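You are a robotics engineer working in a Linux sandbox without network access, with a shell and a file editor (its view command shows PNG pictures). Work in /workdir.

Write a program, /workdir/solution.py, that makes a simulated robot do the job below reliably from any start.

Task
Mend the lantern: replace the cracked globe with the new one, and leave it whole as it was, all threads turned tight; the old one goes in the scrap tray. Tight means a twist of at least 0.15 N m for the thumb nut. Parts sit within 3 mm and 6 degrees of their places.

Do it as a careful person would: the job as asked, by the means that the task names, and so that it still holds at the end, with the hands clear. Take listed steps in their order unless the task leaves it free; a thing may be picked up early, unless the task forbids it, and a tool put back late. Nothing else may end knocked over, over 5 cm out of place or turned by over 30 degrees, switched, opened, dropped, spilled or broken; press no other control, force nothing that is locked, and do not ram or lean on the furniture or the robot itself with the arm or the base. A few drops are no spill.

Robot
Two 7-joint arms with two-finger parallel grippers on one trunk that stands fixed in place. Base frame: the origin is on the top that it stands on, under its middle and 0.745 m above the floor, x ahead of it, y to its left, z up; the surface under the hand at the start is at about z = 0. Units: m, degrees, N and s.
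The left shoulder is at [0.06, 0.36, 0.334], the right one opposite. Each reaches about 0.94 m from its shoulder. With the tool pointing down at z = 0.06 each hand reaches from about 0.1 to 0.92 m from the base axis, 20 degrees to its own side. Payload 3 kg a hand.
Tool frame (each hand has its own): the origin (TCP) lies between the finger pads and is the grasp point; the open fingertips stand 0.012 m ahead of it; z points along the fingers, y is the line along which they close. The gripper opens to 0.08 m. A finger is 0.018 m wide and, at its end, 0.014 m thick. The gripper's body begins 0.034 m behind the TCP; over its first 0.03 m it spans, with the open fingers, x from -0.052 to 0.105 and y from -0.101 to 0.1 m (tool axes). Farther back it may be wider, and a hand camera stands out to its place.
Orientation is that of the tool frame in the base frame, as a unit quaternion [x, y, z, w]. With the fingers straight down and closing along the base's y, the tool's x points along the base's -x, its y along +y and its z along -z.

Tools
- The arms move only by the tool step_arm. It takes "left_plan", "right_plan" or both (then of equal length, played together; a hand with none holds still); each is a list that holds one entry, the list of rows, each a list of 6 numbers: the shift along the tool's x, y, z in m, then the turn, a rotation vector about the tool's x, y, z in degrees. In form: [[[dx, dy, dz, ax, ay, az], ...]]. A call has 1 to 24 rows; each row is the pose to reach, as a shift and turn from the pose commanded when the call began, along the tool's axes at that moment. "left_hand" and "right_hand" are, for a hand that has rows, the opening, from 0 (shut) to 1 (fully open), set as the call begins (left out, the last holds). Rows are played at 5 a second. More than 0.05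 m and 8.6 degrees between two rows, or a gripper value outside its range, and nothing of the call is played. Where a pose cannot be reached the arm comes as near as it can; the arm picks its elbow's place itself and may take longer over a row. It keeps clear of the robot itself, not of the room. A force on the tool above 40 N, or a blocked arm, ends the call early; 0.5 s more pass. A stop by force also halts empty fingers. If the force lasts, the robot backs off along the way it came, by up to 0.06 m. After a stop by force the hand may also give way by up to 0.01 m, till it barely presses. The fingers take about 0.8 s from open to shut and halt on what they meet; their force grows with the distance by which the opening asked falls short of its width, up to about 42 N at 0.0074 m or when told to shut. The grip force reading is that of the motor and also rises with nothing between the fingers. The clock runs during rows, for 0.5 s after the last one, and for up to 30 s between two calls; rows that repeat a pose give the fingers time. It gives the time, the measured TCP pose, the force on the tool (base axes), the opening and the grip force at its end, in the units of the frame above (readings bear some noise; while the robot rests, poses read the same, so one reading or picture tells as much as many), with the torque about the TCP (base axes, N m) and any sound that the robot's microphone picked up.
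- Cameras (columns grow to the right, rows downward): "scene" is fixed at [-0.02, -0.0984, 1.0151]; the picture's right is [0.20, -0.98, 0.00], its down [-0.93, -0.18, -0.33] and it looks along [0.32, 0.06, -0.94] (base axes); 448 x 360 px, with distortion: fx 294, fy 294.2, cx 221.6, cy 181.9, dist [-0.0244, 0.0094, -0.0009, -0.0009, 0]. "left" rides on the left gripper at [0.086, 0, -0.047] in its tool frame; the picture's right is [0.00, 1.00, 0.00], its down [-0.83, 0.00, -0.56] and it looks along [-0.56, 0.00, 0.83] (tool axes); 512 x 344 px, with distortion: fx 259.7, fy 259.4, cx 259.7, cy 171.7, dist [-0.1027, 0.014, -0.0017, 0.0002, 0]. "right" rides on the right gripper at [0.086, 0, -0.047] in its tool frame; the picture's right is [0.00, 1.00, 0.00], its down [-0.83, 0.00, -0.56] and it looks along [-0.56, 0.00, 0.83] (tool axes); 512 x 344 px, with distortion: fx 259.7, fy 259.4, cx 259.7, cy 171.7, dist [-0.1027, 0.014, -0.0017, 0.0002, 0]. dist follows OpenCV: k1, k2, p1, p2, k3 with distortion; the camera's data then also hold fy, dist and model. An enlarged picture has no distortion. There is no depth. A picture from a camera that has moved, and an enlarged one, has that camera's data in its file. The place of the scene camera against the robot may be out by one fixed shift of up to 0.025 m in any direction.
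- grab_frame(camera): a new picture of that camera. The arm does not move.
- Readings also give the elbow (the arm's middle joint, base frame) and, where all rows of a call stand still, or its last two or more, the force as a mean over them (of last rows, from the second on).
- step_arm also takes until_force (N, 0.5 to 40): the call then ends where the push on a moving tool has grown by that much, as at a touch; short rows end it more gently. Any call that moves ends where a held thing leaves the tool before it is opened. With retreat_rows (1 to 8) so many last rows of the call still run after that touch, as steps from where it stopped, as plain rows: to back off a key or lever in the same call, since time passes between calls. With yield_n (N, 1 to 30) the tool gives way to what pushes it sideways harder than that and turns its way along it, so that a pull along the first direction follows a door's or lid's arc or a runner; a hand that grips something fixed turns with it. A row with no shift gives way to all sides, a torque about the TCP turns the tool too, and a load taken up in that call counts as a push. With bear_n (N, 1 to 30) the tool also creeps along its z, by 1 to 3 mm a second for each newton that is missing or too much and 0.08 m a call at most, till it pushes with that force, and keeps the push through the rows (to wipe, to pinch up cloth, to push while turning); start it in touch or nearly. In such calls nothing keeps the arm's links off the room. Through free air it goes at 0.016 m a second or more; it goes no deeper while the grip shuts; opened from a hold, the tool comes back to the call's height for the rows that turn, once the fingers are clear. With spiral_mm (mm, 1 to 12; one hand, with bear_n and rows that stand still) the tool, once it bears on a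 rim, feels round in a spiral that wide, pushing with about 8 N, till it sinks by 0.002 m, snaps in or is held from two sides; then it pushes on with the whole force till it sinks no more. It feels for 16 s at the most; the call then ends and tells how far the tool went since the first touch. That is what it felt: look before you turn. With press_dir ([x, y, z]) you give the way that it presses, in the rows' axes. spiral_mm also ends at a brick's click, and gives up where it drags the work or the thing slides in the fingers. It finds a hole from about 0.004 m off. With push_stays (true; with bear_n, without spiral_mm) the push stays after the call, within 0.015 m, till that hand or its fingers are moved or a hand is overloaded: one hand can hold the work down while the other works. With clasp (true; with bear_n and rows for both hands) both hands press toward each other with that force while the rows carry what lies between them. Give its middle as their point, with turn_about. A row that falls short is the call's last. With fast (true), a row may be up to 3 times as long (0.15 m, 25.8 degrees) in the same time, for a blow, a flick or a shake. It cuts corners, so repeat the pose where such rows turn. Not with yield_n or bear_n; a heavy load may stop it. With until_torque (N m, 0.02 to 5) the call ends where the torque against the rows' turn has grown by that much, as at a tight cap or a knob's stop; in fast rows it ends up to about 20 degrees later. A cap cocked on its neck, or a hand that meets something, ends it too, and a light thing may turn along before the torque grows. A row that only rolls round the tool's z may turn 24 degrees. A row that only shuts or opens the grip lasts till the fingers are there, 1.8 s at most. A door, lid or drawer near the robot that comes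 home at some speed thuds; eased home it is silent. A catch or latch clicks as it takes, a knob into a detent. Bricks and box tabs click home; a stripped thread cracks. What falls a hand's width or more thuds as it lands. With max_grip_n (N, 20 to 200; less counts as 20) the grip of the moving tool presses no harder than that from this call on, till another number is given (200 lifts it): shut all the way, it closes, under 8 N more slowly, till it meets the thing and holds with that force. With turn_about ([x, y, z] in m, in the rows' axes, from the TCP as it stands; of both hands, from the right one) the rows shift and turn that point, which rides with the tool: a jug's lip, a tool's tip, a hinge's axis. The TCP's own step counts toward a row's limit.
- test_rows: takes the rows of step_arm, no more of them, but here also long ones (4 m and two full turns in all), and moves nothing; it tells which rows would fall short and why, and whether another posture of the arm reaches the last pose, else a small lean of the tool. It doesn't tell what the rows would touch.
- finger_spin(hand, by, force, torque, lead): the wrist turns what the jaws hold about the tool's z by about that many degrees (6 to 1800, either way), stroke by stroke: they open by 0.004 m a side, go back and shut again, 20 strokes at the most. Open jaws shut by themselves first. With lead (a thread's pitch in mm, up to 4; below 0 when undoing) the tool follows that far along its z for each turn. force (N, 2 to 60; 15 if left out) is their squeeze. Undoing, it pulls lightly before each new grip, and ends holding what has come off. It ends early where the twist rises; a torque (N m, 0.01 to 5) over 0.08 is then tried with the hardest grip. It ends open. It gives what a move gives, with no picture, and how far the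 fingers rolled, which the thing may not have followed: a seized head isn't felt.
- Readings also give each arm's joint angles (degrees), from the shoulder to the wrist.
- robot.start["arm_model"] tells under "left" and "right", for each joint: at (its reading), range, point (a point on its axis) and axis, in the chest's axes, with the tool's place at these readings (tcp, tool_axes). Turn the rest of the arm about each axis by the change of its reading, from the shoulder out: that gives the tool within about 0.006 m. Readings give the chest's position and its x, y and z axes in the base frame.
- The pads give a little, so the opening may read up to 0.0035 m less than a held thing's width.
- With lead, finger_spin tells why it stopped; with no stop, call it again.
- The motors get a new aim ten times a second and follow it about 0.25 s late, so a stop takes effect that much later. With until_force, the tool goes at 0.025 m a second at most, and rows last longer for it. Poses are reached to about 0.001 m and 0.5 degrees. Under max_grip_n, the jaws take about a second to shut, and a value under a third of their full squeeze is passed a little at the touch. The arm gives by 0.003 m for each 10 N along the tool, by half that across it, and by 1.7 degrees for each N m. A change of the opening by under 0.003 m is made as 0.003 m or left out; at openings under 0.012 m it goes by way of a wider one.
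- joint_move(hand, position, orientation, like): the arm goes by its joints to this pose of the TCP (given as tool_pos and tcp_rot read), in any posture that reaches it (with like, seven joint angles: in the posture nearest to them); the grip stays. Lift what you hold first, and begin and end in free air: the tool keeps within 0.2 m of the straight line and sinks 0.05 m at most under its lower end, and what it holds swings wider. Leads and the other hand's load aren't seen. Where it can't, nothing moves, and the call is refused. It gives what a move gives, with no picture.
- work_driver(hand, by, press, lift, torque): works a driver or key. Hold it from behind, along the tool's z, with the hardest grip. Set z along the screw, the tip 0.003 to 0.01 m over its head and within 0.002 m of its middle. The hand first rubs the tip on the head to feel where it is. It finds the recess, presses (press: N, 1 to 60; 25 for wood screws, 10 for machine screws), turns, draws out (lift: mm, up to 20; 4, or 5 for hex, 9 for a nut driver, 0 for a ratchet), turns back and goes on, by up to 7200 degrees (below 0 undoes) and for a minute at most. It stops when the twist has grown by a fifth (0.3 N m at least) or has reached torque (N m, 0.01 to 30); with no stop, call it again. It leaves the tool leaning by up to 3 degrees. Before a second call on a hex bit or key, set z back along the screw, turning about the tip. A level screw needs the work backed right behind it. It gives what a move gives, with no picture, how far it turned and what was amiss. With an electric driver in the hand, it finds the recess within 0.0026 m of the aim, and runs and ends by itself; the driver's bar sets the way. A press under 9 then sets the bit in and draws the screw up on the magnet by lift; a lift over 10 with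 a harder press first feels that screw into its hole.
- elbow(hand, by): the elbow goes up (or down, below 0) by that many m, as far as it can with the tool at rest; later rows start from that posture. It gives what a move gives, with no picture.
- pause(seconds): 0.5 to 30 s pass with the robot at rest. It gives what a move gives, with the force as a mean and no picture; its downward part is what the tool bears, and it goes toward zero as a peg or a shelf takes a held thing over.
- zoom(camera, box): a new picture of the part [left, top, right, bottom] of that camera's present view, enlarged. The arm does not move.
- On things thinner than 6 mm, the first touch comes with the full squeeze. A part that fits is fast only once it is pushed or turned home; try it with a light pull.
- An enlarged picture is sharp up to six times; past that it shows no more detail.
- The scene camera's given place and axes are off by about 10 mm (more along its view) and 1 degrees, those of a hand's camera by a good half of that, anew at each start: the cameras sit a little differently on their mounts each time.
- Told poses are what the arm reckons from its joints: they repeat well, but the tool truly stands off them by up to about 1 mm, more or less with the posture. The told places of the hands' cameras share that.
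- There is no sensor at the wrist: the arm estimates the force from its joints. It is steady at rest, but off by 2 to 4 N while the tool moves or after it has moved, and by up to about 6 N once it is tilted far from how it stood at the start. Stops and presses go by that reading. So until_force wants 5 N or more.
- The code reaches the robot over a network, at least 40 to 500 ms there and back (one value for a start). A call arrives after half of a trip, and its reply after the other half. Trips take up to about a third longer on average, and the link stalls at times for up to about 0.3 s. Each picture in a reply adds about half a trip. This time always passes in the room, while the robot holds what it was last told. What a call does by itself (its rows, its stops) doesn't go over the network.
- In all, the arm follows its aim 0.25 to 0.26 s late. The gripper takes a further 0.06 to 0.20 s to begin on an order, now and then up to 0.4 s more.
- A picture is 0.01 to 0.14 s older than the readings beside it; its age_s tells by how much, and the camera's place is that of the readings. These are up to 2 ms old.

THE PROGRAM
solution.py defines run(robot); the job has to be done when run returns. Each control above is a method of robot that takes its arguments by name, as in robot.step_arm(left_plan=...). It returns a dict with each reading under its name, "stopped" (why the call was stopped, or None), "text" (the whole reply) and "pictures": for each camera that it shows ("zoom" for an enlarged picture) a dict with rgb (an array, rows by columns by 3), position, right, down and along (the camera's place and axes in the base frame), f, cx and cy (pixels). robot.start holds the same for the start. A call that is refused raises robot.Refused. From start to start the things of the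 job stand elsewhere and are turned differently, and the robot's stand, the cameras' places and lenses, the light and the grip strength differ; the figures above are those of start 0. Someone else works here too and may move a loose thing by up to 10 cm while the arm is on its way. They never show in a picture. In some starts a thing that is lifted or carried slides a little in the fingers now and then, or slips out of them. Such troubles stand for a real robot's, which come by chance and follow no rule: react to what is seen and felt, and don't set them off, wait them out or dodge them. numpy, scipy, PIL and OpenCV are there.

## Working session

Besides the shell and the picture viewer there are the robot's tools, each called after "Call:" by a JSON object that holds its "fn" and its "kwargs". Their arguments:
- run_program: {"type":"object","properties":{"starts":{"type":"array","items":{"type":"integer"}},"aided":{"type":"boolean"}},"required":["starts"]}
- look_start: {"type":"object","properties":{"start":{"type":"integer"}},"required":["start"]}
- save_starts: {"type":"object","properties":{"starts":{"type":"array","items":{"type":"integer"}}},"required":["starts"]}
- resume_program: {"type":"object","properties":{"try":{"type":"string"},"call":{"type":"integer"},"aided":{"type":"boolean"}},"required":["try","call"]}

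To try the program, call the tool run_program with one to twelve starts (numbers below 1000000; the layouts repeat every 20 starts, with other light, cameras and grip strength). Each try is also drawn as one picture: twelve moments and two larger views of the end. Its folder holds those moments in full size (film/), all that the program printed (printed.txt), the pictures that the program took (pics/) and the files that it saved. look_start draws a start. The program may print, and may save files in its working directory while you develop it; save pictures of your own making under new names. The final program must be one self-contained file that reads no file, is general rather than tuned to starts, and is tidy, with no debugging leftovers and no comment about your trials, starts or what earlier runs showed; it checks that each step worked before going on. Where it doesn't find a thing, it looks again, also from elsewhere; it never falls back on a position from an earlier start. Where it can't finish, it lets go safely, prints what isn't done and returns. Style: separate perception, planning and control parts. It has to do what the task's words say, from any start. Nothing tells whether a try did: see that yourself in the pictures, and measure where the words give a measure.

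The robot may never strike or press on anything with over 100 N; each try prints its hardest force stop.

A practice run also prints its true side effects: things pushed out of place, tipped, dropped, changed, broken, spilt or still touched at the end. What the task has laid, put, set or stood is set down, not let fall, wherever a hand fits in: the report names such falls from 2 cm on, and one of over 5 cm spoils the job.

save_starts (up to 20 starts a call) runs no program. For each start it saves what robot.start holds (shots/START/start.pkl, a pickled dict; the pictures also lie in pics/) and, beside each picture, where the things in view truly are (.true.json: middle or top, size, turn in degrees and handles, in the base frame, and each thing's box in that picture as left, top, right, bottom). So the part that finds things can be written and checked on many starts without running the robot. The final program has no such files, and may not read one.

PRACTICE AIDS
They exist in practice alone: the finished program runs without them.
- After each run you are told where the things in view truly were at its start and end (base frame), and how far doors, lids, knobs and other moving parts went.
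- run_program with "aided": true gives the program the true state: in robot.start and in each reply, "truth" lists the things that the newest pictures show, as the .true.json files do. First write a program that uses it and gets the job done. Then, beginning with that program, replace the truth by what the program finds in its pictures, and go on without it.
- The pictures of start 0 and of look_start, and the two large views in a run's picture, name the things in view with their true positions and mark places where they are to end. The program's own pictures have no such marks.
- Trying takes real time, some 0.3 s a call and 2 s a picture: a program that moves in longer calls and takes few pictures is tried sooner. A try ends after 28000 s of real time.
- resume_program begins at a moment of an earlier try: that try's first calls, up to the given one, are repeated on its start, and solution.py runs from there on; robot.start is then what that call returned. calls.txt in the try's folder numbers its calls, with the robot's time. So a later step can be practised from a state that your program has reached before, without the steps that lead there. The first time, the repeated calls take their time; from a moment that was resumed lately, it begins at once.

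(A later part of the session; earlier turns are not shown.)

```bash
cd /workdir && cat build.sh && wc -l src/*.py dev/*.py && cat src/00_head.py src/10_view.py
```

```text
#!/bin/bash
# build.sh [extra files]: development build with debug hooks
cat src/*.py dev/debug.py "$@" > solution.py && python3 -m py_compile solution.py && echo built
   105 src/00_head.py
   270 src/10_view.py
    85 src/12_shapes.py
   148 src/15_find.py
   103 src/20_plan.py
   183 src/30_arm.py
   620 src/40_job.py
    50 dev/base.py
    35 dev/debug.py
    35 dev/e1.py
    52 dev/e2.py
    51 dev/e3.py
    48 dev/e4.py
    30 dev/e5.py
    34 dev/e6.py
    38 dev/e7.py
    21 dev/embed.py
    52 dev/lib.py
    44 dev/p1.py
    11 dev/s1.py
    18 dev/state.py
    26 dev/t1.py
    48 dev/t2.py
    15 dev/t3.py
    24 dev/t4.py
    18 dev/t5.py
    40 dev/t6.py
    29 dev/t7.py
    66 dev/vis0.py
  2299 total
"""Change the globe of a lantern with two arms and their hand cameras.

Parts: measures of the things, perception, planning, control, and the job itself.
Lengths are in metres and angles in degrees, in the robot's base frame.
"""
import itertools
import math
from typing import NamedTuple

import cv2
import numpy as np
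from scipy import ndimage
from scipy.optimize import least_squares
from scipy.spatial.transform import Rotation

# ======================================================================================
# Measures of the things
# ======================================================================================

POSTS = (0.048, -0.048)             # where the two posts stand, along the lantern's x axis
TANK_RADIUS, STUD_TOP = 0.06, 0.141
NUT_RADIUS, NUT_BORE, NUT_WHEEL, NUT_HEIGHT = 0.01253, 0.00325, 0.010, 0.014
NUT_TOP = 0.146                     # top of a tight nut
THREAD_PITCH, THREAD_LENGTH = 0.001, 0.006
TIGHT = 0.15                        # N m
DOME_RADIUS, KNOB_RADIUS, HOOD_HEIGHT, HOOD_TOP = 0.034, 0.0109, 0.041, 0.163
GLOBE_RADIUS, GLOBE_BORE, GLOBE_HEIGHT, GLOBE_TOP = 0.028, 0.0246, 0.075, 0.127
SCRAP_SIZE, SCRAP_RIM, TRAY_FLOOR = np.array([0.17, 0.15]), 0.03, 0.004

# A finger as blocks between cross sections: (tool z, half width, span outward from the pad).
FINGER_PARTS = [[(0.013, 0.010, (-0.0005, 0.011)), (-0.009, 0.011, (-0.0005, 0.017))],
                [(-0.007, 0.011, (0.003, 0.017)), (-0.034, 0.012, (0.008, 0.028))]]

FINGERTIP, PALM = 0.012, 0.034      # ahead of the TCP and behind it

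UP = np.array([0.0, 0.0, 1.0])


class Trouble(Exception):
    """A step did not work."""


def at(xy, z):
    return np.array([xy[0], xy[1], z], float)


def heading(angle):
    return np.array([math.cos(math.radians(angle)), math.sin(math.radians(angle))])


def bearing(vector):
    return math.degrees(math.atan2(vector[1], vector[0]))


def length(vector):
    return float(np.linalg.norm(vector))


def wrap(angle, period=360.0):
    return (angle + period / 2) % period - period / 2


def rotation(vector):
    return Rotation.from_rotvec(vector, degrees=True).as_matrix()


def tool_axes(yaw, pitch=0.0):
    """Fingers down. At yaw 0 the camera rides on the -x side; pitch swings the fingers to that side."""
    return rotation([0, 0, yaw]) @ np.diag([-1.0, 1.0, -1.0]) @ rotation([0, pitch, 0])


class Pose(NamedTuple):
    position: np.ndarray
    axes: np.ndarray

    def __matmul__(self, other):
        return Pose(self.carry(other.position), self.axes @ other.axes)

    def carry(self, points):
        return self.position + np.asarray(points) @ self.axes.T

    def inverse(self):
        return Pose(-self.position @ self.axes, self.axes.T)

    def changed(self, change, frame):
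        """Shifted along the axes of a frame, and turned about them."""
        return Pose(self.position + frame @ change[:3], rotation(frame @ change[3:]) @ self.axes)

    @property
    def yaw(self):
        return bearing(self.axes[:, 0])

    @property
    def tilt(self):
        return math.degrees(math.acos(min(1.0, self.axes[2, 2])))


def upright(position, yaw=0.0):
    return Pose(np.array(position, float), rotation([0, 0, yaw]))


def circle(centre, radius):
    return centre + radius * np.array([at(heading(angle), 0) for angle in range(0, 360, 15)])



# ======================================================================================
# Perception
# ======================================================================================

class View:
    """One picture with the place of its camera, which rides on a tool (the carrier) whose fingers are gap apart."""

    def __init__(self, picture, carrier, mount, gap):
        self.rgb = np.asarray(picture["rgb"], np.float32)
        self.height, self.width = self.rgb.shape[:2]
        self.focal = np.array([picture["f"], picture.get("fy", picture["f"])], float)
        self.middle = np.array([picture["cx"], picture["cy"]], float)
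        self.dist = np.array(picture.get("dist", np.zeros(5)), float)
        self.carrier = carrier
        self.smooth = cv2.GaussianBlur(self.rgb, (0, 0), 0.7)
        self.place(mount)
        self.clear = np.ones((self.height, self.width), np.uint8)
        for side in (-1, 1):
            for part in FINGER_PARTS:
                corners = [[x * half, side * (gap / 2 + y), z] for z, half, ys in part for x in (-1, 1) for y in ys]
                self.block(carrier.carry(corners))

    def block(self, corners):
        """Leaves out the part of the picture that a convex thing covers."""
        cv2.fillConvexPoly(self.clear, cv2.convexHull(self.project(corners).round().astype(np.int32)), 0)

    def place(self, mount):
        self.origin, self.axes = self.carrier @ mount

    def project(self, points):
        local = (np.asarray(points) - self.origin) @ self.axes
        flat = np.clip(local[..., :2] / np.maximum(local[..., 2:], 1e-3), -1.7, 1.7)
        x, y = flat[..., 0], flat[..., 1]
        k1, k2, p1, p2, k3 = self.dist
        r2 = x * x + y * y
        gain = 1 + r2 * (k1 + r2 * (k2 + r2 * k3))
        bent = np.stack([x * gain + 2 * p1 * x * y + p2 * (r2 + 2 * x * x),
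                         y * gain + p1 * (r2 + 2 * y * y) + 2 * p2 * x * y], -1)
        return self.middle + self.focal * bent

    def holds(self, pixels, margin=2):
        u, v = pixels[..., 0], pixels[..., 1]
        inside = (u > margin) & (u < self.width - 1 - margin) & (v > margin) & (v < self.height - 1 - margin)
        return inside & (self.clear[np.where(inside, v, 0).astype(int), np.where(inside, u, 0).astype(int)] > 0)

    def sample(self, pixels, image=None):
        pixels = pixels.astype(np.float32)
        return cv2.remap(self.rgb if image is None else image, pixels[..., 0], pixels[..., 1],
                         cv2.INTER_LINEAR, borderMode=cv2.BORDER_REPLICATE)

    def pixel_size(self, point):
        return float((point - self.origin) @ self.axes[:, 2] / self.focal[0])


def edge_field(rgb, seen):
    """Edges as (cos, sin) of twice their normal's angle; the length is near 1 at clear edges of any contrast."""
    logs = cv2.GaussianBlur(np.log(rgb + 12), (0, 0), 0.9)
    gx, gy = cv2.Sobel(logs, cv2.CV_32F, 1, 0) / 8, cv2.Sobel(logs, cv2.CV_32F, 0, 1) / 8
    weight = cv2.erode(seen.astype(np.uint8), np.ones((5, 5), np.uint8)) / ((gx * gx + gy * gy).sum(-1) + 0.0015)
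    return np.dstack([(gx * gx - gy * gy).sum(-1) * weight, (2 * gx * gy).sum(-1) * weight])


class Plan:
    """A view redrawn as from straight above, true to scale for all that lies at height z."""

    def __init__(self, view, xy, z, reach, cell):
        steps = np.arange(-round(reach / cell), round(reach / cell) + 1) * cell
        self.cell = cell
        self.points = np.stack(np.broadcast_arrays(xy[0] + steps[None, :], xy[1] + steps[:, None], z), -1)
        pixels = view.project(self.points)
        blur = 0.4 * cell / max(view.pixel_size(at(xy, z)), 1e-5)
        self.rgb = view.sample(pixels, cv2.GaussianBlur(view.rgb, (0, 0), min(blur, 6)) if blur > 0.6 else None)
        self.seen = view.holds(pixels)
        self.edges = edge_field(self.rgb, self.seen)

    def ring_score(self, radius):
        """For each cell, how well edges follow a circle round it: about 0.8 for a whole clean one."""
        radius = radius / self.cell
        y, x = np.mgrid[-int(radius + 3):int(radius + 3) + 1, -int(radius + 3):int(radius + 3) + 1].astype(np.float32)
        distance = np.hypot(x, y) + 1e-6
        kernel = np.exp(-0.5 * ((distance - radius) / 0.7) ** 2)
        kernel /= kernel.sum() * distance ** 2
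        return (cv2.filter2D(self.edges[..., 0], -1, kernel * (x * x - y * y), borderType=cv2.BORDER_CONSTANT)
                + cv2.filter2D(self.edges[..., 1], -1, kernel * 2 * x * y, borderType=cv2.BORDER_CONSTANT))

    def peaks(self, score, count=1, apart=0.01):
        """The best places of a score map, as (score, point)."""
        size = 2 * int(apart / self.cell / 2) + 1
        rows, columns = np.nonzero(score >= ndimage.maximum_filter(score, max(size, 3)))
        order = np.argsort(-score[rows, columns])[:count]
        return [(float(score[rows[i], columns[i]]), self.points[rows[i], columns[i]].copy()) for i in order]


class Shape:
    """A rigid thing in its own frame.

    rings: level circular edges (x, z, radius), or arcs (x, z, radius, from, to).
    bodies: turned parts (x, [(z, radius), ...]), which hide what lies behind them and show their outlines.
    lines: straight edges (start, end).
    """

    def __init__(self, rings=(), bodies=(), lines=(), spacing=0.001):
        self.rings, self.profiles, points, tangents = list(rings), list(bodies), [], []
        for x, z, radius, *arc in rings:
            first, last = np.radians(arc or (0, 360))
            angles = np.linspace(first, last, round((last - first) * np.clip(radius / spacing, 4, 20)), endpoint=False)
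            points.append(np.c_[x + radius * np.cos(angles), radius * np.sin(angles), 0 * angles + z])
            tangents.append(np.c_[-np.sin(angles), np.cos(angles), 0 * angles])
        for start, end in np.array(lines):
            points.append(np.linspace(start, end, round(length(end - start) / spacing)))
            tangents.append(0 * points[-1] + (end - start) / length(end - start))
        self.points, self.tangents = np.concatenate(points), np.concatenate(tangents)
        self.bodies = [(np.array([x, 0, 0]), *np.array(profile).T) for x, profile in bodies]
        self.spacing = spacing

    def outline(self, eye):
        """Points and tangents of the edges that an eye at this place faces."""
        points, tangents = [self.points], [self.tangents]
        for foot, heights, radii in self.bodies:
            z = np.arange(heights[0] + self.spacing, heights[-1] - self.spacing / 2, self.spacing)
            radius = np.interp(z, heights, radii)
            slope = (np.interp(z + 1e-5, heights, radii) - radius) / 1e-5
            cosine = (radius + slope * (eye[2] - z)) / (length((eye - foot)[:2]) + 1e-9)
            z, radius, slope, cosine = (values[np.abs(cosine) < 0.95] for values in (z, radius, slope, cosine))
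            for side in (-1, 1):
                angles = math.radians(bearing(eye - foot)) + side * np.arccos(cosine)
                points.append(foot + np.c_[radius * np.cos(angles), radius * np.sin(angles), z])
                along = np.cross(np.c_[np.cos(angles), np.sin(angles), -slope], eye - points[-1])
                tangents.append(along / np.linalg.norm(along, axis=1, keepdims=True))
        return np.concatenate(points), np.concatenate(tangents)

    def hides(self, points, eye, margin=-0.0004):
        """Which of the points lie behind one of the bodies."""
        hidden = np.zeros(len(points), bool)
        for foot, heights, radii in self.bodies:
            z = np.linspace(heights[0] + 0.0003, heights[-1] - 0.0003, 3 + round((heights[-1] - heights[0]) / 0.003))
            part = (z - points[:, 2:]) / (eye[2] - points[:, 2:])
            crossing = (points - foot)[:, None, :2] + part[..., None] * (eye - points)[:, None, :2]
            hidden |= ((np.linalg.norm(crossing, axis=-1) < np.interp(z, heights, radii) + margin) & (part > 0)).any(1)
        return hidden


class Sighting:
    """A shape's pose, fitted to the edges in one view.

    spread: how far the pose may be out, as shifts along and turns about the axes of frame.
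    covers: things (shape, pose in this shape's frame) that hide parts of it.
    """

    def __init__(self, view, shape, pose, spread, frame=np.eye(3), covers=()):
        self.view, self.shape, self.pose, self.frame, self.covers = view, shape, pose, frame, covers
        self.spread, self.support = np.array(spread, float), 0.0

    @property
    def position(self):
        return self.pose.position

    @property
    def good(self):
        return self.support > 0.55

    def outline(self, pose):
        """The points of the shape's visible edges, in its own frame, with their normals in the picture."""
        eye = pose.inverse().carry(self.view.origin)
        points, tangents = self.shape.outline(eye)
        hidden = self.shape.hides(points, eye)
        for shape, place in self.covers:
            inverse = place.inverse()
            hidden |= shape.hides(inverse.carry(points), inverse.carry(eye), 0.0012)
        points, tangents = points[~hidden], tangents[~hidden]
        along = self.view.project(pose.carry(points + 1e-4 * tangents)) - self.view.project(pose.carry(points))
        return points, along[:, ::-1] * [1, -1] / (np.linalg.norm(along, axis=1, keepdims=True) + 1e-9)

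    def search(self, reach, steps):
        """Tries all changes of the pose on a grid, and keeps the one whose outline lies best on edges."""
        view = self.view
        ranges = [step * np.arange(-round(far / step), round(far / step) + 1) for far, step in zip(reach, steps)]
        shifts = np.array(list(itertools.product(*ranges[:3]))) @ self.frame.T
        blur = max(0.5, 0.35 * steps[0] / view.pixel_size(self.position))
        field = cv2.GaussianBlur(edge_field(view.rgb, view.clear), (0, 0), blur)
        field[[0, -1]] = field[:, [0, -1]] = 0
        found = []
        for turn in itertools.product(*ranges[3:]):
            pose = self.pose.changed(np.r_[0, 0, 0, turn], self.frame)
            points, normals = self.outline(pose)
            every = 1 + len(points) // 200
            points, (nx, ny) = points[::every], normals[::every].T
            edges = view.sample(view.project(pose.carry(points) + shifts[:, None]), field)
            scores = (edges * np.c_[nx * nx - ny * ny, 2 * nx * ny]).sum(-1).mean(-1)
            found.append((scores.max(), Pose(pose.position + shifts[scores.argmax()], pose.axes)))
        self.pose = max(found, key=lambda item: item[0])[1]
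        return self

    def match(self, span):
        """Pairs each point of the outline with the best edge within span pixels. Returns how many are in view."""
        points, normals = self.outline(self.pose)
        pixels = self.view.project(self.pose.carry(points))
        seen = self.view.holds(pixels, span + 1)
        if seen.sum() < 20:
            self.points, self.normals, self.edges = points[:0], normals[:0], pixels[:0]
            return 0
        points, normals, pixels = points[seen], normals[seen], pixels[seen]
        steps = np.arange(-span - 1.5, span + 1.51, 0.25)
        profile = self.view.sample(pixels[:, None] + normals[:, None] * steps[None, :, None], self.view.smooth)
        slope = 4 * np.linalg.norm(ndimage.gaussian_filter1d(profile, 2.0, axis=1, order=1, mode="nearest"), axis=-1)
        slope, steps = slope[:, 6:-6], steps[6:-6]
        before, peak, after = slope[:, :-2], slope[:, 1:-1], slope[:, 2:]
        merit = peak * ((peak > before) & (peak >= after) & (peak > 1.5)) * np.exp(-(steps[1:-1] / span) ** 2)
        best = np.arange(len(points)), merit.argmax(1)
        shift = steps[1:-1][best[1]] + 0.125 * (before - after)[best] / np.minimum((before - 2 * peak + after)[best], -1e-6)
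        found = merit[best] > 0
        self.points, self.normals, self.edges = points[found], normals[found], (pixels + normals * shift[:, None])[found]
        return len(points)

    def errors(self, pose):
        """By how many pixels the outline misses its edges at a pose."""
        return ((self.view.project(pose.carry(self.points)) - self.edges) * self.normals).sum(1)

    def fit(self, spans=(4, 2.5, 1.5)):
        start, change, self.support = self.pose, np.zeros(6), 0.0
        for span in spans:
            count = self.match(span)
            if len(self.points) < 20:
                return self
            for _ in range(4):
                errors = self.errors(start.changed(change * self.spread, self.frame))
                slopes = np.stack([self.errors(start.changed((change + nudge) * self.spread, self.frame)) - errors
                                   for nudge in 0.01 * np.eye(6)], 1) / 0.01
                weighted = slopes.T / (1 + (errors / (0.2 * span)) ** 2)
                change -= np.linalg.solve(weighted @ slopes + np.eye(6), weighted @ errors + change)
            self.pose = start.changed(change * self.spread, self.frame)
        self.support = float(np.sum(np.abs(self.errors(self.pose)) < 0.7) / count)
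        return self


class Mount:
    """How a hand camera truly sits on its tool."""

    SPREAD = np.array([0.006, 0.006, 0.01, 0.6, 0.6, 0.6])

    def __init__(self, told):
        self.told, self.error, self.proven = told, np.zeros(6), False

    def pose(self, error=None):
        return self.told.changed(self.error if error is None else error, self.told.axes)

    def learn(self, sightings, guess, doubt):
        """Fits the mount to sightings of a thing at rest, whose height is known to within doubt.

        Returns the thing's pose and the worst view's misfit.
        """
        spread = np.r_[self.SPREAD, 0.05, 0.05, doubt, 0.02, 0.02, 5.0]

        def misses(p):
            pose, result = guess.changed(p[6:], np.eye(3)), []
            for sighting in sightings:
                sighting.view.place(self.pose(p[:6]))
                result.append(sighting.errors(pose) * sighting.view.pixel_size(pose.position))
            return result

        def cost(p, softness):
            return np.r_[softness * np.arcsinh(np.concatenate(misses(p * spread)) / softness) / 0.001, p]

        values = np.r_[self.error, np.zeros(6)] / spread
        for softness in (0.003, 0.0003):
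            values = least_squares(cost, values, args=(softness,), max_nfev=20).x
        values *= spread
        self.error = values[:6]
        return guess.changed(values[6:], np.eye(3)), max(float(np.median(np.abs(errors))) for errors in misses(values))
```

```bash
cd /workdir && cat src/12_shapes.py src/15_find.py
```

```text
# A part's shape has its origin in the middle of its top, the base's in the middle of its foot.
NUT_FACE = Shape(rings=[(0, 0, NUT_RADIUS), (0, 0, NUT_BORE)], spacing=0.00065)
NUT_SHAPE = Shape(rings=NUT_FACE.rings + [(0, -NUT_WHEEL, NUT_RADIUS)],
                  bodies=[(0, [(-NUT_WHEEL, NUT_RADIUS), (0, NUT_RADIUS)])], spacing=0.00065)
GLOBE_SHAPE = Shape(rings=[(0, 0, GLOBE_BORE), (0, -0.001, GLOBE_RADIUS), (0, 0.001 - GLOBE_HEIGHT, GLOBE_RADIUS)],
                    bodies=[(0, [(0.001 - GLOBE_HEIGHT, GLOBE_RADIUS), (-0.001, GLOBE_RADIUS)])], spacing=0.0015)
HOOD_SHAPE = Shape(
    rings=[(x, z, 0.011, outward - 130, outward + 130) for x, outward in zip(POSTS, (0, 180)) for z in (-0.031, -0.036)]
    + [(x, -0.031, 0.0036) for x in POSTS] + [(0, -0.036, DOME_RADIUS, first, first + 140) for first in (20, 200)]
    + [(0, -0.002, KNOB_RADIUS), (0, 0, 0.009)],
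    bodies=[(0, [(0.0203 * math.sin(angle) - 0.036, DOME_RADIUS * math.cos(angle)) for angle in np.linspace(0, 1.2, 9)]),
            (0, [(-0.017, KNOB_RADIUS), (-0.002, KNOB_RADIUS), (0, 0.009)])]
    + [(x, [(-0.036, 0.011), (-0.031, 0.011)]) for x in POSTS],
    lines=[((x * 0.034, y, -0.031), (x * 0.04, y, -0.031)) for x in (-1, 1) for y in (-0.0089, 0.0089)])
BASE_SHAPE = Shape(
    rings=[(0, 0.0592, 0.033), (0, 0.0592, 0.0303), (0, 0.0473, 0.0595)]
    + [(x, z, radius) for x in POSTS for z, radius in ((0.127, 0.0059), (STUD_TOP, 0.002))],
    bodies=[(x, [(low, radius), (high, radius)]) for x in POSTS for low, high, radius in ((0.056, 0.127, 0.0059), (0.127, 0.1385, 0.003))])


class Kind(NamedTuple):
    """What parts of one kind share."""
    shape: Shape
    height: float
    radius: float       # of its footprint
    width: float        # between the fingers that hold it
    grip: float         # TCP over its top when it is held
    opening: float
    squeeze: float      # N
    hover: float        # over its place on the lantern while it is lined up
    round: bool


NUT = Kind(NUT_SHAPE, NUT_HEIGHT, NUT_RADIUS, 0.024, 0.001, 0.036, 200, 0.016, True)
HOOD = Kind(HOOD_SHAPE, HOOD_HEIGHT, 0.059, 0.021, -0.003, 0.04, 200, 0.03, False)
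GLOBE = Kind(GLOBE_SHAPE, GLOBE_HEIGHT, GLOBE_RADIUS, 0.056, -0.011, 0.074, 20, 0.02, True)


class Part:
    """A part of the lantern, with what is known of it."""

    def __init__(self, name, kind, material, x, top):
        self.name, self.kind, self.shape, self.material = name, kind, kind.shape, material
        self.seat = np.array([x, 0, top])   # its top's place on the lantern
        self.rise = 0.0                     # of a nut, up its thread
        self.pose = None                    # where it stands while it is loose
        self.in_hand = None                 # its pose in the tool's frame while it is held
        self.yaw = None                     # of the tool that set it down

    def hull(self, pose, margin=0.003):
        """Points round all of it."""
        return pose.carry(np.concatenate([circle(-UP * z, self.kind.radius + margin) for z in (-0.002, self.kind.height + 0.002)]))


class Lantern:
    """The base, with the parts that are on it."""

    name = "lantern"

    def __init__(self, parts):
        self.pose, self.parts = None, list(parts)

    def place(self, part):
        return self.pose @ upright(part.seat + UP * part.rise)

    def posts(self):
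        return self.pose.carry([[x, 0, STUD_TOP] for x in POSTS])

    @property
    def shape(self):
        """The base and its nuts; the other parts have play, and count as covers."""
        rings, bodies = list(BASE_SHAPE.rings), list(BASE_SHAPE.profiles)
        for part in self.parts:
            if part.kind is NUT:
                x, top = part.seat[0], part.seat[2] + part.rise
                rings += [(x, top + z, radius) for _, z, radius in NUT_SHAPE.rings]
                bodies.append((x, [(top - NUT_WHEEL, NUT_RADIUS), (top, NUT_RADIUS)]))
        return Shape(rings, bodies)

    @property
    def covers(self):
        """The shapes that hide parts of the base, with their poses in its frame."""
        return [(part.shape, upright(part.seat)) for part in self.parts if part.kind is not NUT]


def ramp(values, zero, one):
    return np.clip((values - zero) / (one - zero), 0, 1)


def table_colour(views):
    """The colour of the table's wood, which fills most of what a camera sees near the robot."""
    plans = [Plan(view, view.origin, 0.0, 0.2, 0.005) for view in views]
    logs = np.log(np.concatenate([plan.rgb[plan.seen] for plan in plans]) + 6)
    warmth = logs[:, 0] - logs[:, 2]
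    return np.median(logs[warmth > np.median(warmth)], 0)


def materials(rgb, wood):
    """For each pixel, from 0 to 1, how much it looks like each material. Colours count against the wood's."""
    logs = np.log(cv2.GaussianBlur(rgb, (0, 0), 0.8) + 6) - wood.astype(np.float32)
    warm, green, light = logs[..., 0] - logs[..., 2], logs[..., 1] - logs[..., 0], logs.mean(-1)
    paint = ramp(green, 0.27, 0.38)
    black = ramp(light, -0.55, -0.8) * ramp(warm, -0.15, -0.3) * (1 - paint)
    return {"paint": paint, "black": black, "brass": ramp(warm, 0.25, 0.5),
            "white": ramp(warm, -0.22, -0.32) * (1 - paint) * (1 - black),
            "floor": ramp(warm, -0.34, -0.26) * ramp(warm, 0.3, 0.2) * ramp(light, -0.95, -0.75) * (1 - paint)}


class Survey:
    """What several views from above show of the table, on one grid."""

    CELL = 0.004

    def __init__(self, views, wood):
        self.views, self.materials = views, [materials(view.rgb, wood) for view in views]
        self.grid = np.stack(np.meshgrid(np.arange(-0.05, 0.7, self.CELL), np.arange(-0.72, 0.72, self.CELL)), -1)

    def layers(self, material, z):
        """For each view: the material that lies behind each cell at height z, and whether the cell is in view."""
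        points = np.dstack([self.grid, np.full(self.grid.shape[:2], z)])
        for view, found in zip(self.views, self.materials):
            pixels = view.project(points)
            seen = view.holds(pixels).astype(np.float32)
            yield view.sample(pixels, found[material]) * seen, seen

    def share(self, material, z, outer, inner=0.0):
        """The material's share of a disc or ring round each cell, as a mean over the views."""
        steps = np.arange(-round(outer / self.CELL), round(outer / self.CELL) + 1) * self.CELL
        distance = np.hypot(steps[:, None], steps[None, :])
        kernel = ((distance <= outer) & (distance >= inner)).astype(np.float32)
        amount, seen = map(sum, zip(*self.layers(material, z)))
        return cv2.filter2D(amount, -1, kernel) / np.maximum(cv2.filter2D(seen, -1, kernel), kernel.sum())

    def best(self, score, least, apart=0.06, count=3):
        rows, columns = np.nonzero((score >= ndimage.maximum_filter(score, int(2 * apart / self.CELL))) & (score > least))
        order = np.argsort(-score[rows, columns])[:count]
        debug_scores(score[rows, columns][order])  # DEBUG
        return [self.grid[rows[i], columns[i]] for i in order]

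    def nearest(self, xy):
        return min(self.views, key=lambda view: length(view.origin[:2] - xy))

    def lanterns(self):
        """Likely places of the lantern, the best first: a green disc with bare table round it."""
        return self.best(self.share("paint", 0.04, TANK_RADIUS) * self.share("floor", 0.04, 0.095, 0.07), 0.1)

    def white_globes(self):
        """Likely places of an upright white globe: a white column with a round rim on top."""
        white = np.minimum(self.share("white", 0.07, GLOBE_RADIUS), self.share("white", 0.035, GLOBE_RADIUS))
        found = []
        for xy in self.best(white * self.share("floor", 0.05, 0.06, 0.042), 0.1, count=6):
            top = at(xy, GLOBE_HEIGHT)
            plan = Plan(self.nearest(xy), xy, GLOBE_HEIGHT, 0.055, 0.001)
            rim = [np.minimum(plan.ring_score(k * GLOBE_RADIUS), plan.ring_score(k * GLOBE_BORE)) for k in (0.96, 1, 1.04)]
            found += plan.peaks(np.max(rim, 0) * (np.linalg.norm(plan.points - top, axis=-1) < 0.02))
        return [point[:2] for score, point in sorted(found, key=lambda item: -item[0]) if score > 0.6]

    def scrap_tray(self):
        """The black tray's middle and the bearing of its long side, or None."""
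        amount, seen = map(sum, zip(*self.layers("black", SCRAP_RIM * 0.7)))
        black = (amount > 0.5 * np.maximum(seen, 1)).astype(np.uint8)
        black = cv2.morphologyEx(black, cv2.MORPH_OPEN, np.ones((3, 3), np.uint8))
        found = []
        for outline in cv2.findContours(black, cv2.RETR_EXTERNAL, cv2.CHAIN_APPROX_SIMPLE)[0]:
            middle, sides, angle = cv2.minAreaRect(outline)
            misfit = np.abs(np.sort(sides)[::-1] * self.CELL - SCRAP_SIZE).max()
            if misfit < 0.03 and cv2.contourArea(cv2.convexHull(outline)) > 0.75 * sides[0] * sides[1]:
                found.append((misfit, self.grid[0, 0] + self.CELL * np.array(middle), angle + 90 * (sides[1] > sides[0])))
        return min(found, key=lambda item: item[0])[1:] if found else None

    def blobs(self, material, z, radius):
        """Likely places of a small thing of one material."""
        return self.best(self.share(material, z, radius) * (1 - self.share(material, z, 3.2 * radius, 2.4 * radius)), 0.3, 0.03, 6)

    def stand_room(self):
        """For each cell, how far off the foot of the nearest large white thing is, such as the leaflet's stand."""
        amount, seen = map(sum, zip(*self.layers("white", 0.0)))
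        white = ndimage.binary_closing(amount > 0.5 * np.maximum(seen, 1), iterations=2)
        white = ndimage.binary_opening(ndimage.binary_fill_holes(white), iterations=2).astype(np.uint8)
        free = np.ones_like(white)
        for outline in cv2.findContours(white, cv2.RETR_EXTERNAL, cv2.CHAIN_APPROX_SIMPLE)[0]:
            if cv2.contourArea(outline) * self.CELL ** 2 > 0.015:
                cv2.fillConvexPoly(free, cv2.convexHull(outline), 0)
        return self.CELL * ndimage.distance_transform_edt(free)

    def even_room(self):
        """For each cell, how far the bare and even surface reaches round it."""
        points = np.dstack([self.grid, np.zeros(self.grid.shape[:2])])
        even, nearness = np.zeros(points.shape[:2], bool), np.full(points.shape[:2], np.inf)
        for view, found in zip(self.views, self.materials):
            pixels, distance = view.project(points), np.linalg.norm(points - view.origin, axis=-1)
            better = view.holds(pixels) & (distance < nearness)
            bare = (view.sample(pixels, unevenness(view)) < 1) & (view.sample(pixels, found["floor"]) > 0.5)
            even[better], nearness[better] = bare[better], distance[better]
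        return self.CELL * ndimage.distance_transform_edt(even)

    def read(self, image, xy):
        """A map's values at places on the table."""
        cells = np.round((np.asarray(xy) - self.grid[0, 0]) / self.CELL).astype(int)
        return image[np.clip(cells[..., 1], 0, image.shape[0] - 1), np.clip(cells[..., 0], 0, image.shape[1] - 1)]


def unevenness(view):
    """Above 1 at the edges of things on the table, below 1 for wood grain and soft shadows."""
    millimetre = 0.001 / view.pixel_size(view.origin + view.axes[:, 2] * view.origin[2])
    light = np.log(view.rgb.mean(-1) + 6)
    return np.abs(cv2.GaussianBlur(light, (0, 0), 2.7 * millimetre) - cv2.GaussianBlur(light, (0, 0), 8 * millimetre)) / 0.04


def share_of(view, wood, material, centre, radius):
    """A material's share of what the view shows of a level disc; None where it shows less than half of it."""
    plan = Plan(view, centre, centre[2], radius, 0.002)
    disc = np.linalg.norm(plan.points - centre, axis=-1) <= radius
    seen = disc & plan.seen
    return float(materials(plan.rgb, wood)[material][seen].mean()) if seen.sum() > 0.5 * disc.sum() else None


def sight(view, shape, guess, reach, rise=0.0, turn=0.0, lean=0.15, covers=()):
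    """Finds a thing at rest whose place may be out by reach, its height by rise and its yaw by turn."""
    step = max(1.5 * view.pixel_size(guess.position), reach / 10, 0.0006)
    spread = (0.003, 0.003, max(rise, 0.0004), lean, lean, 3.0 if turn else 0.0)
    sighting = Sighting(view, shape, guess, spread, covers=covers)
    sighting.search((reach, reach, rise, 0, 0, turn), (step, step, 2.5 * step, 1, 1, math.degrees(step / POSTS[0])))
    return sighting.fit(sorted({max(4.0, step / view.pixel_size(guess.position)), 4.0, 2.5, 1.5}, reverse=True))


def sight_held(view, part):
    """Finds a part between the fingers; it may have slid and swung about the line along which they close."""
    spin = 0 if part.kind.round else 1
    sighting = Sighting(view, part.shape, view.carrier @ part.in_hand, (0.002, 0.0005, 0.003, 0.3, 3.0, 3.0 * spin), view.carrier.axes)
    return sighting.search((0.006, 0, 0.012, 0, 12, 6 * spin), (0.001, 1, 0.001, 1, 1.5, 1.5)).fit()
```

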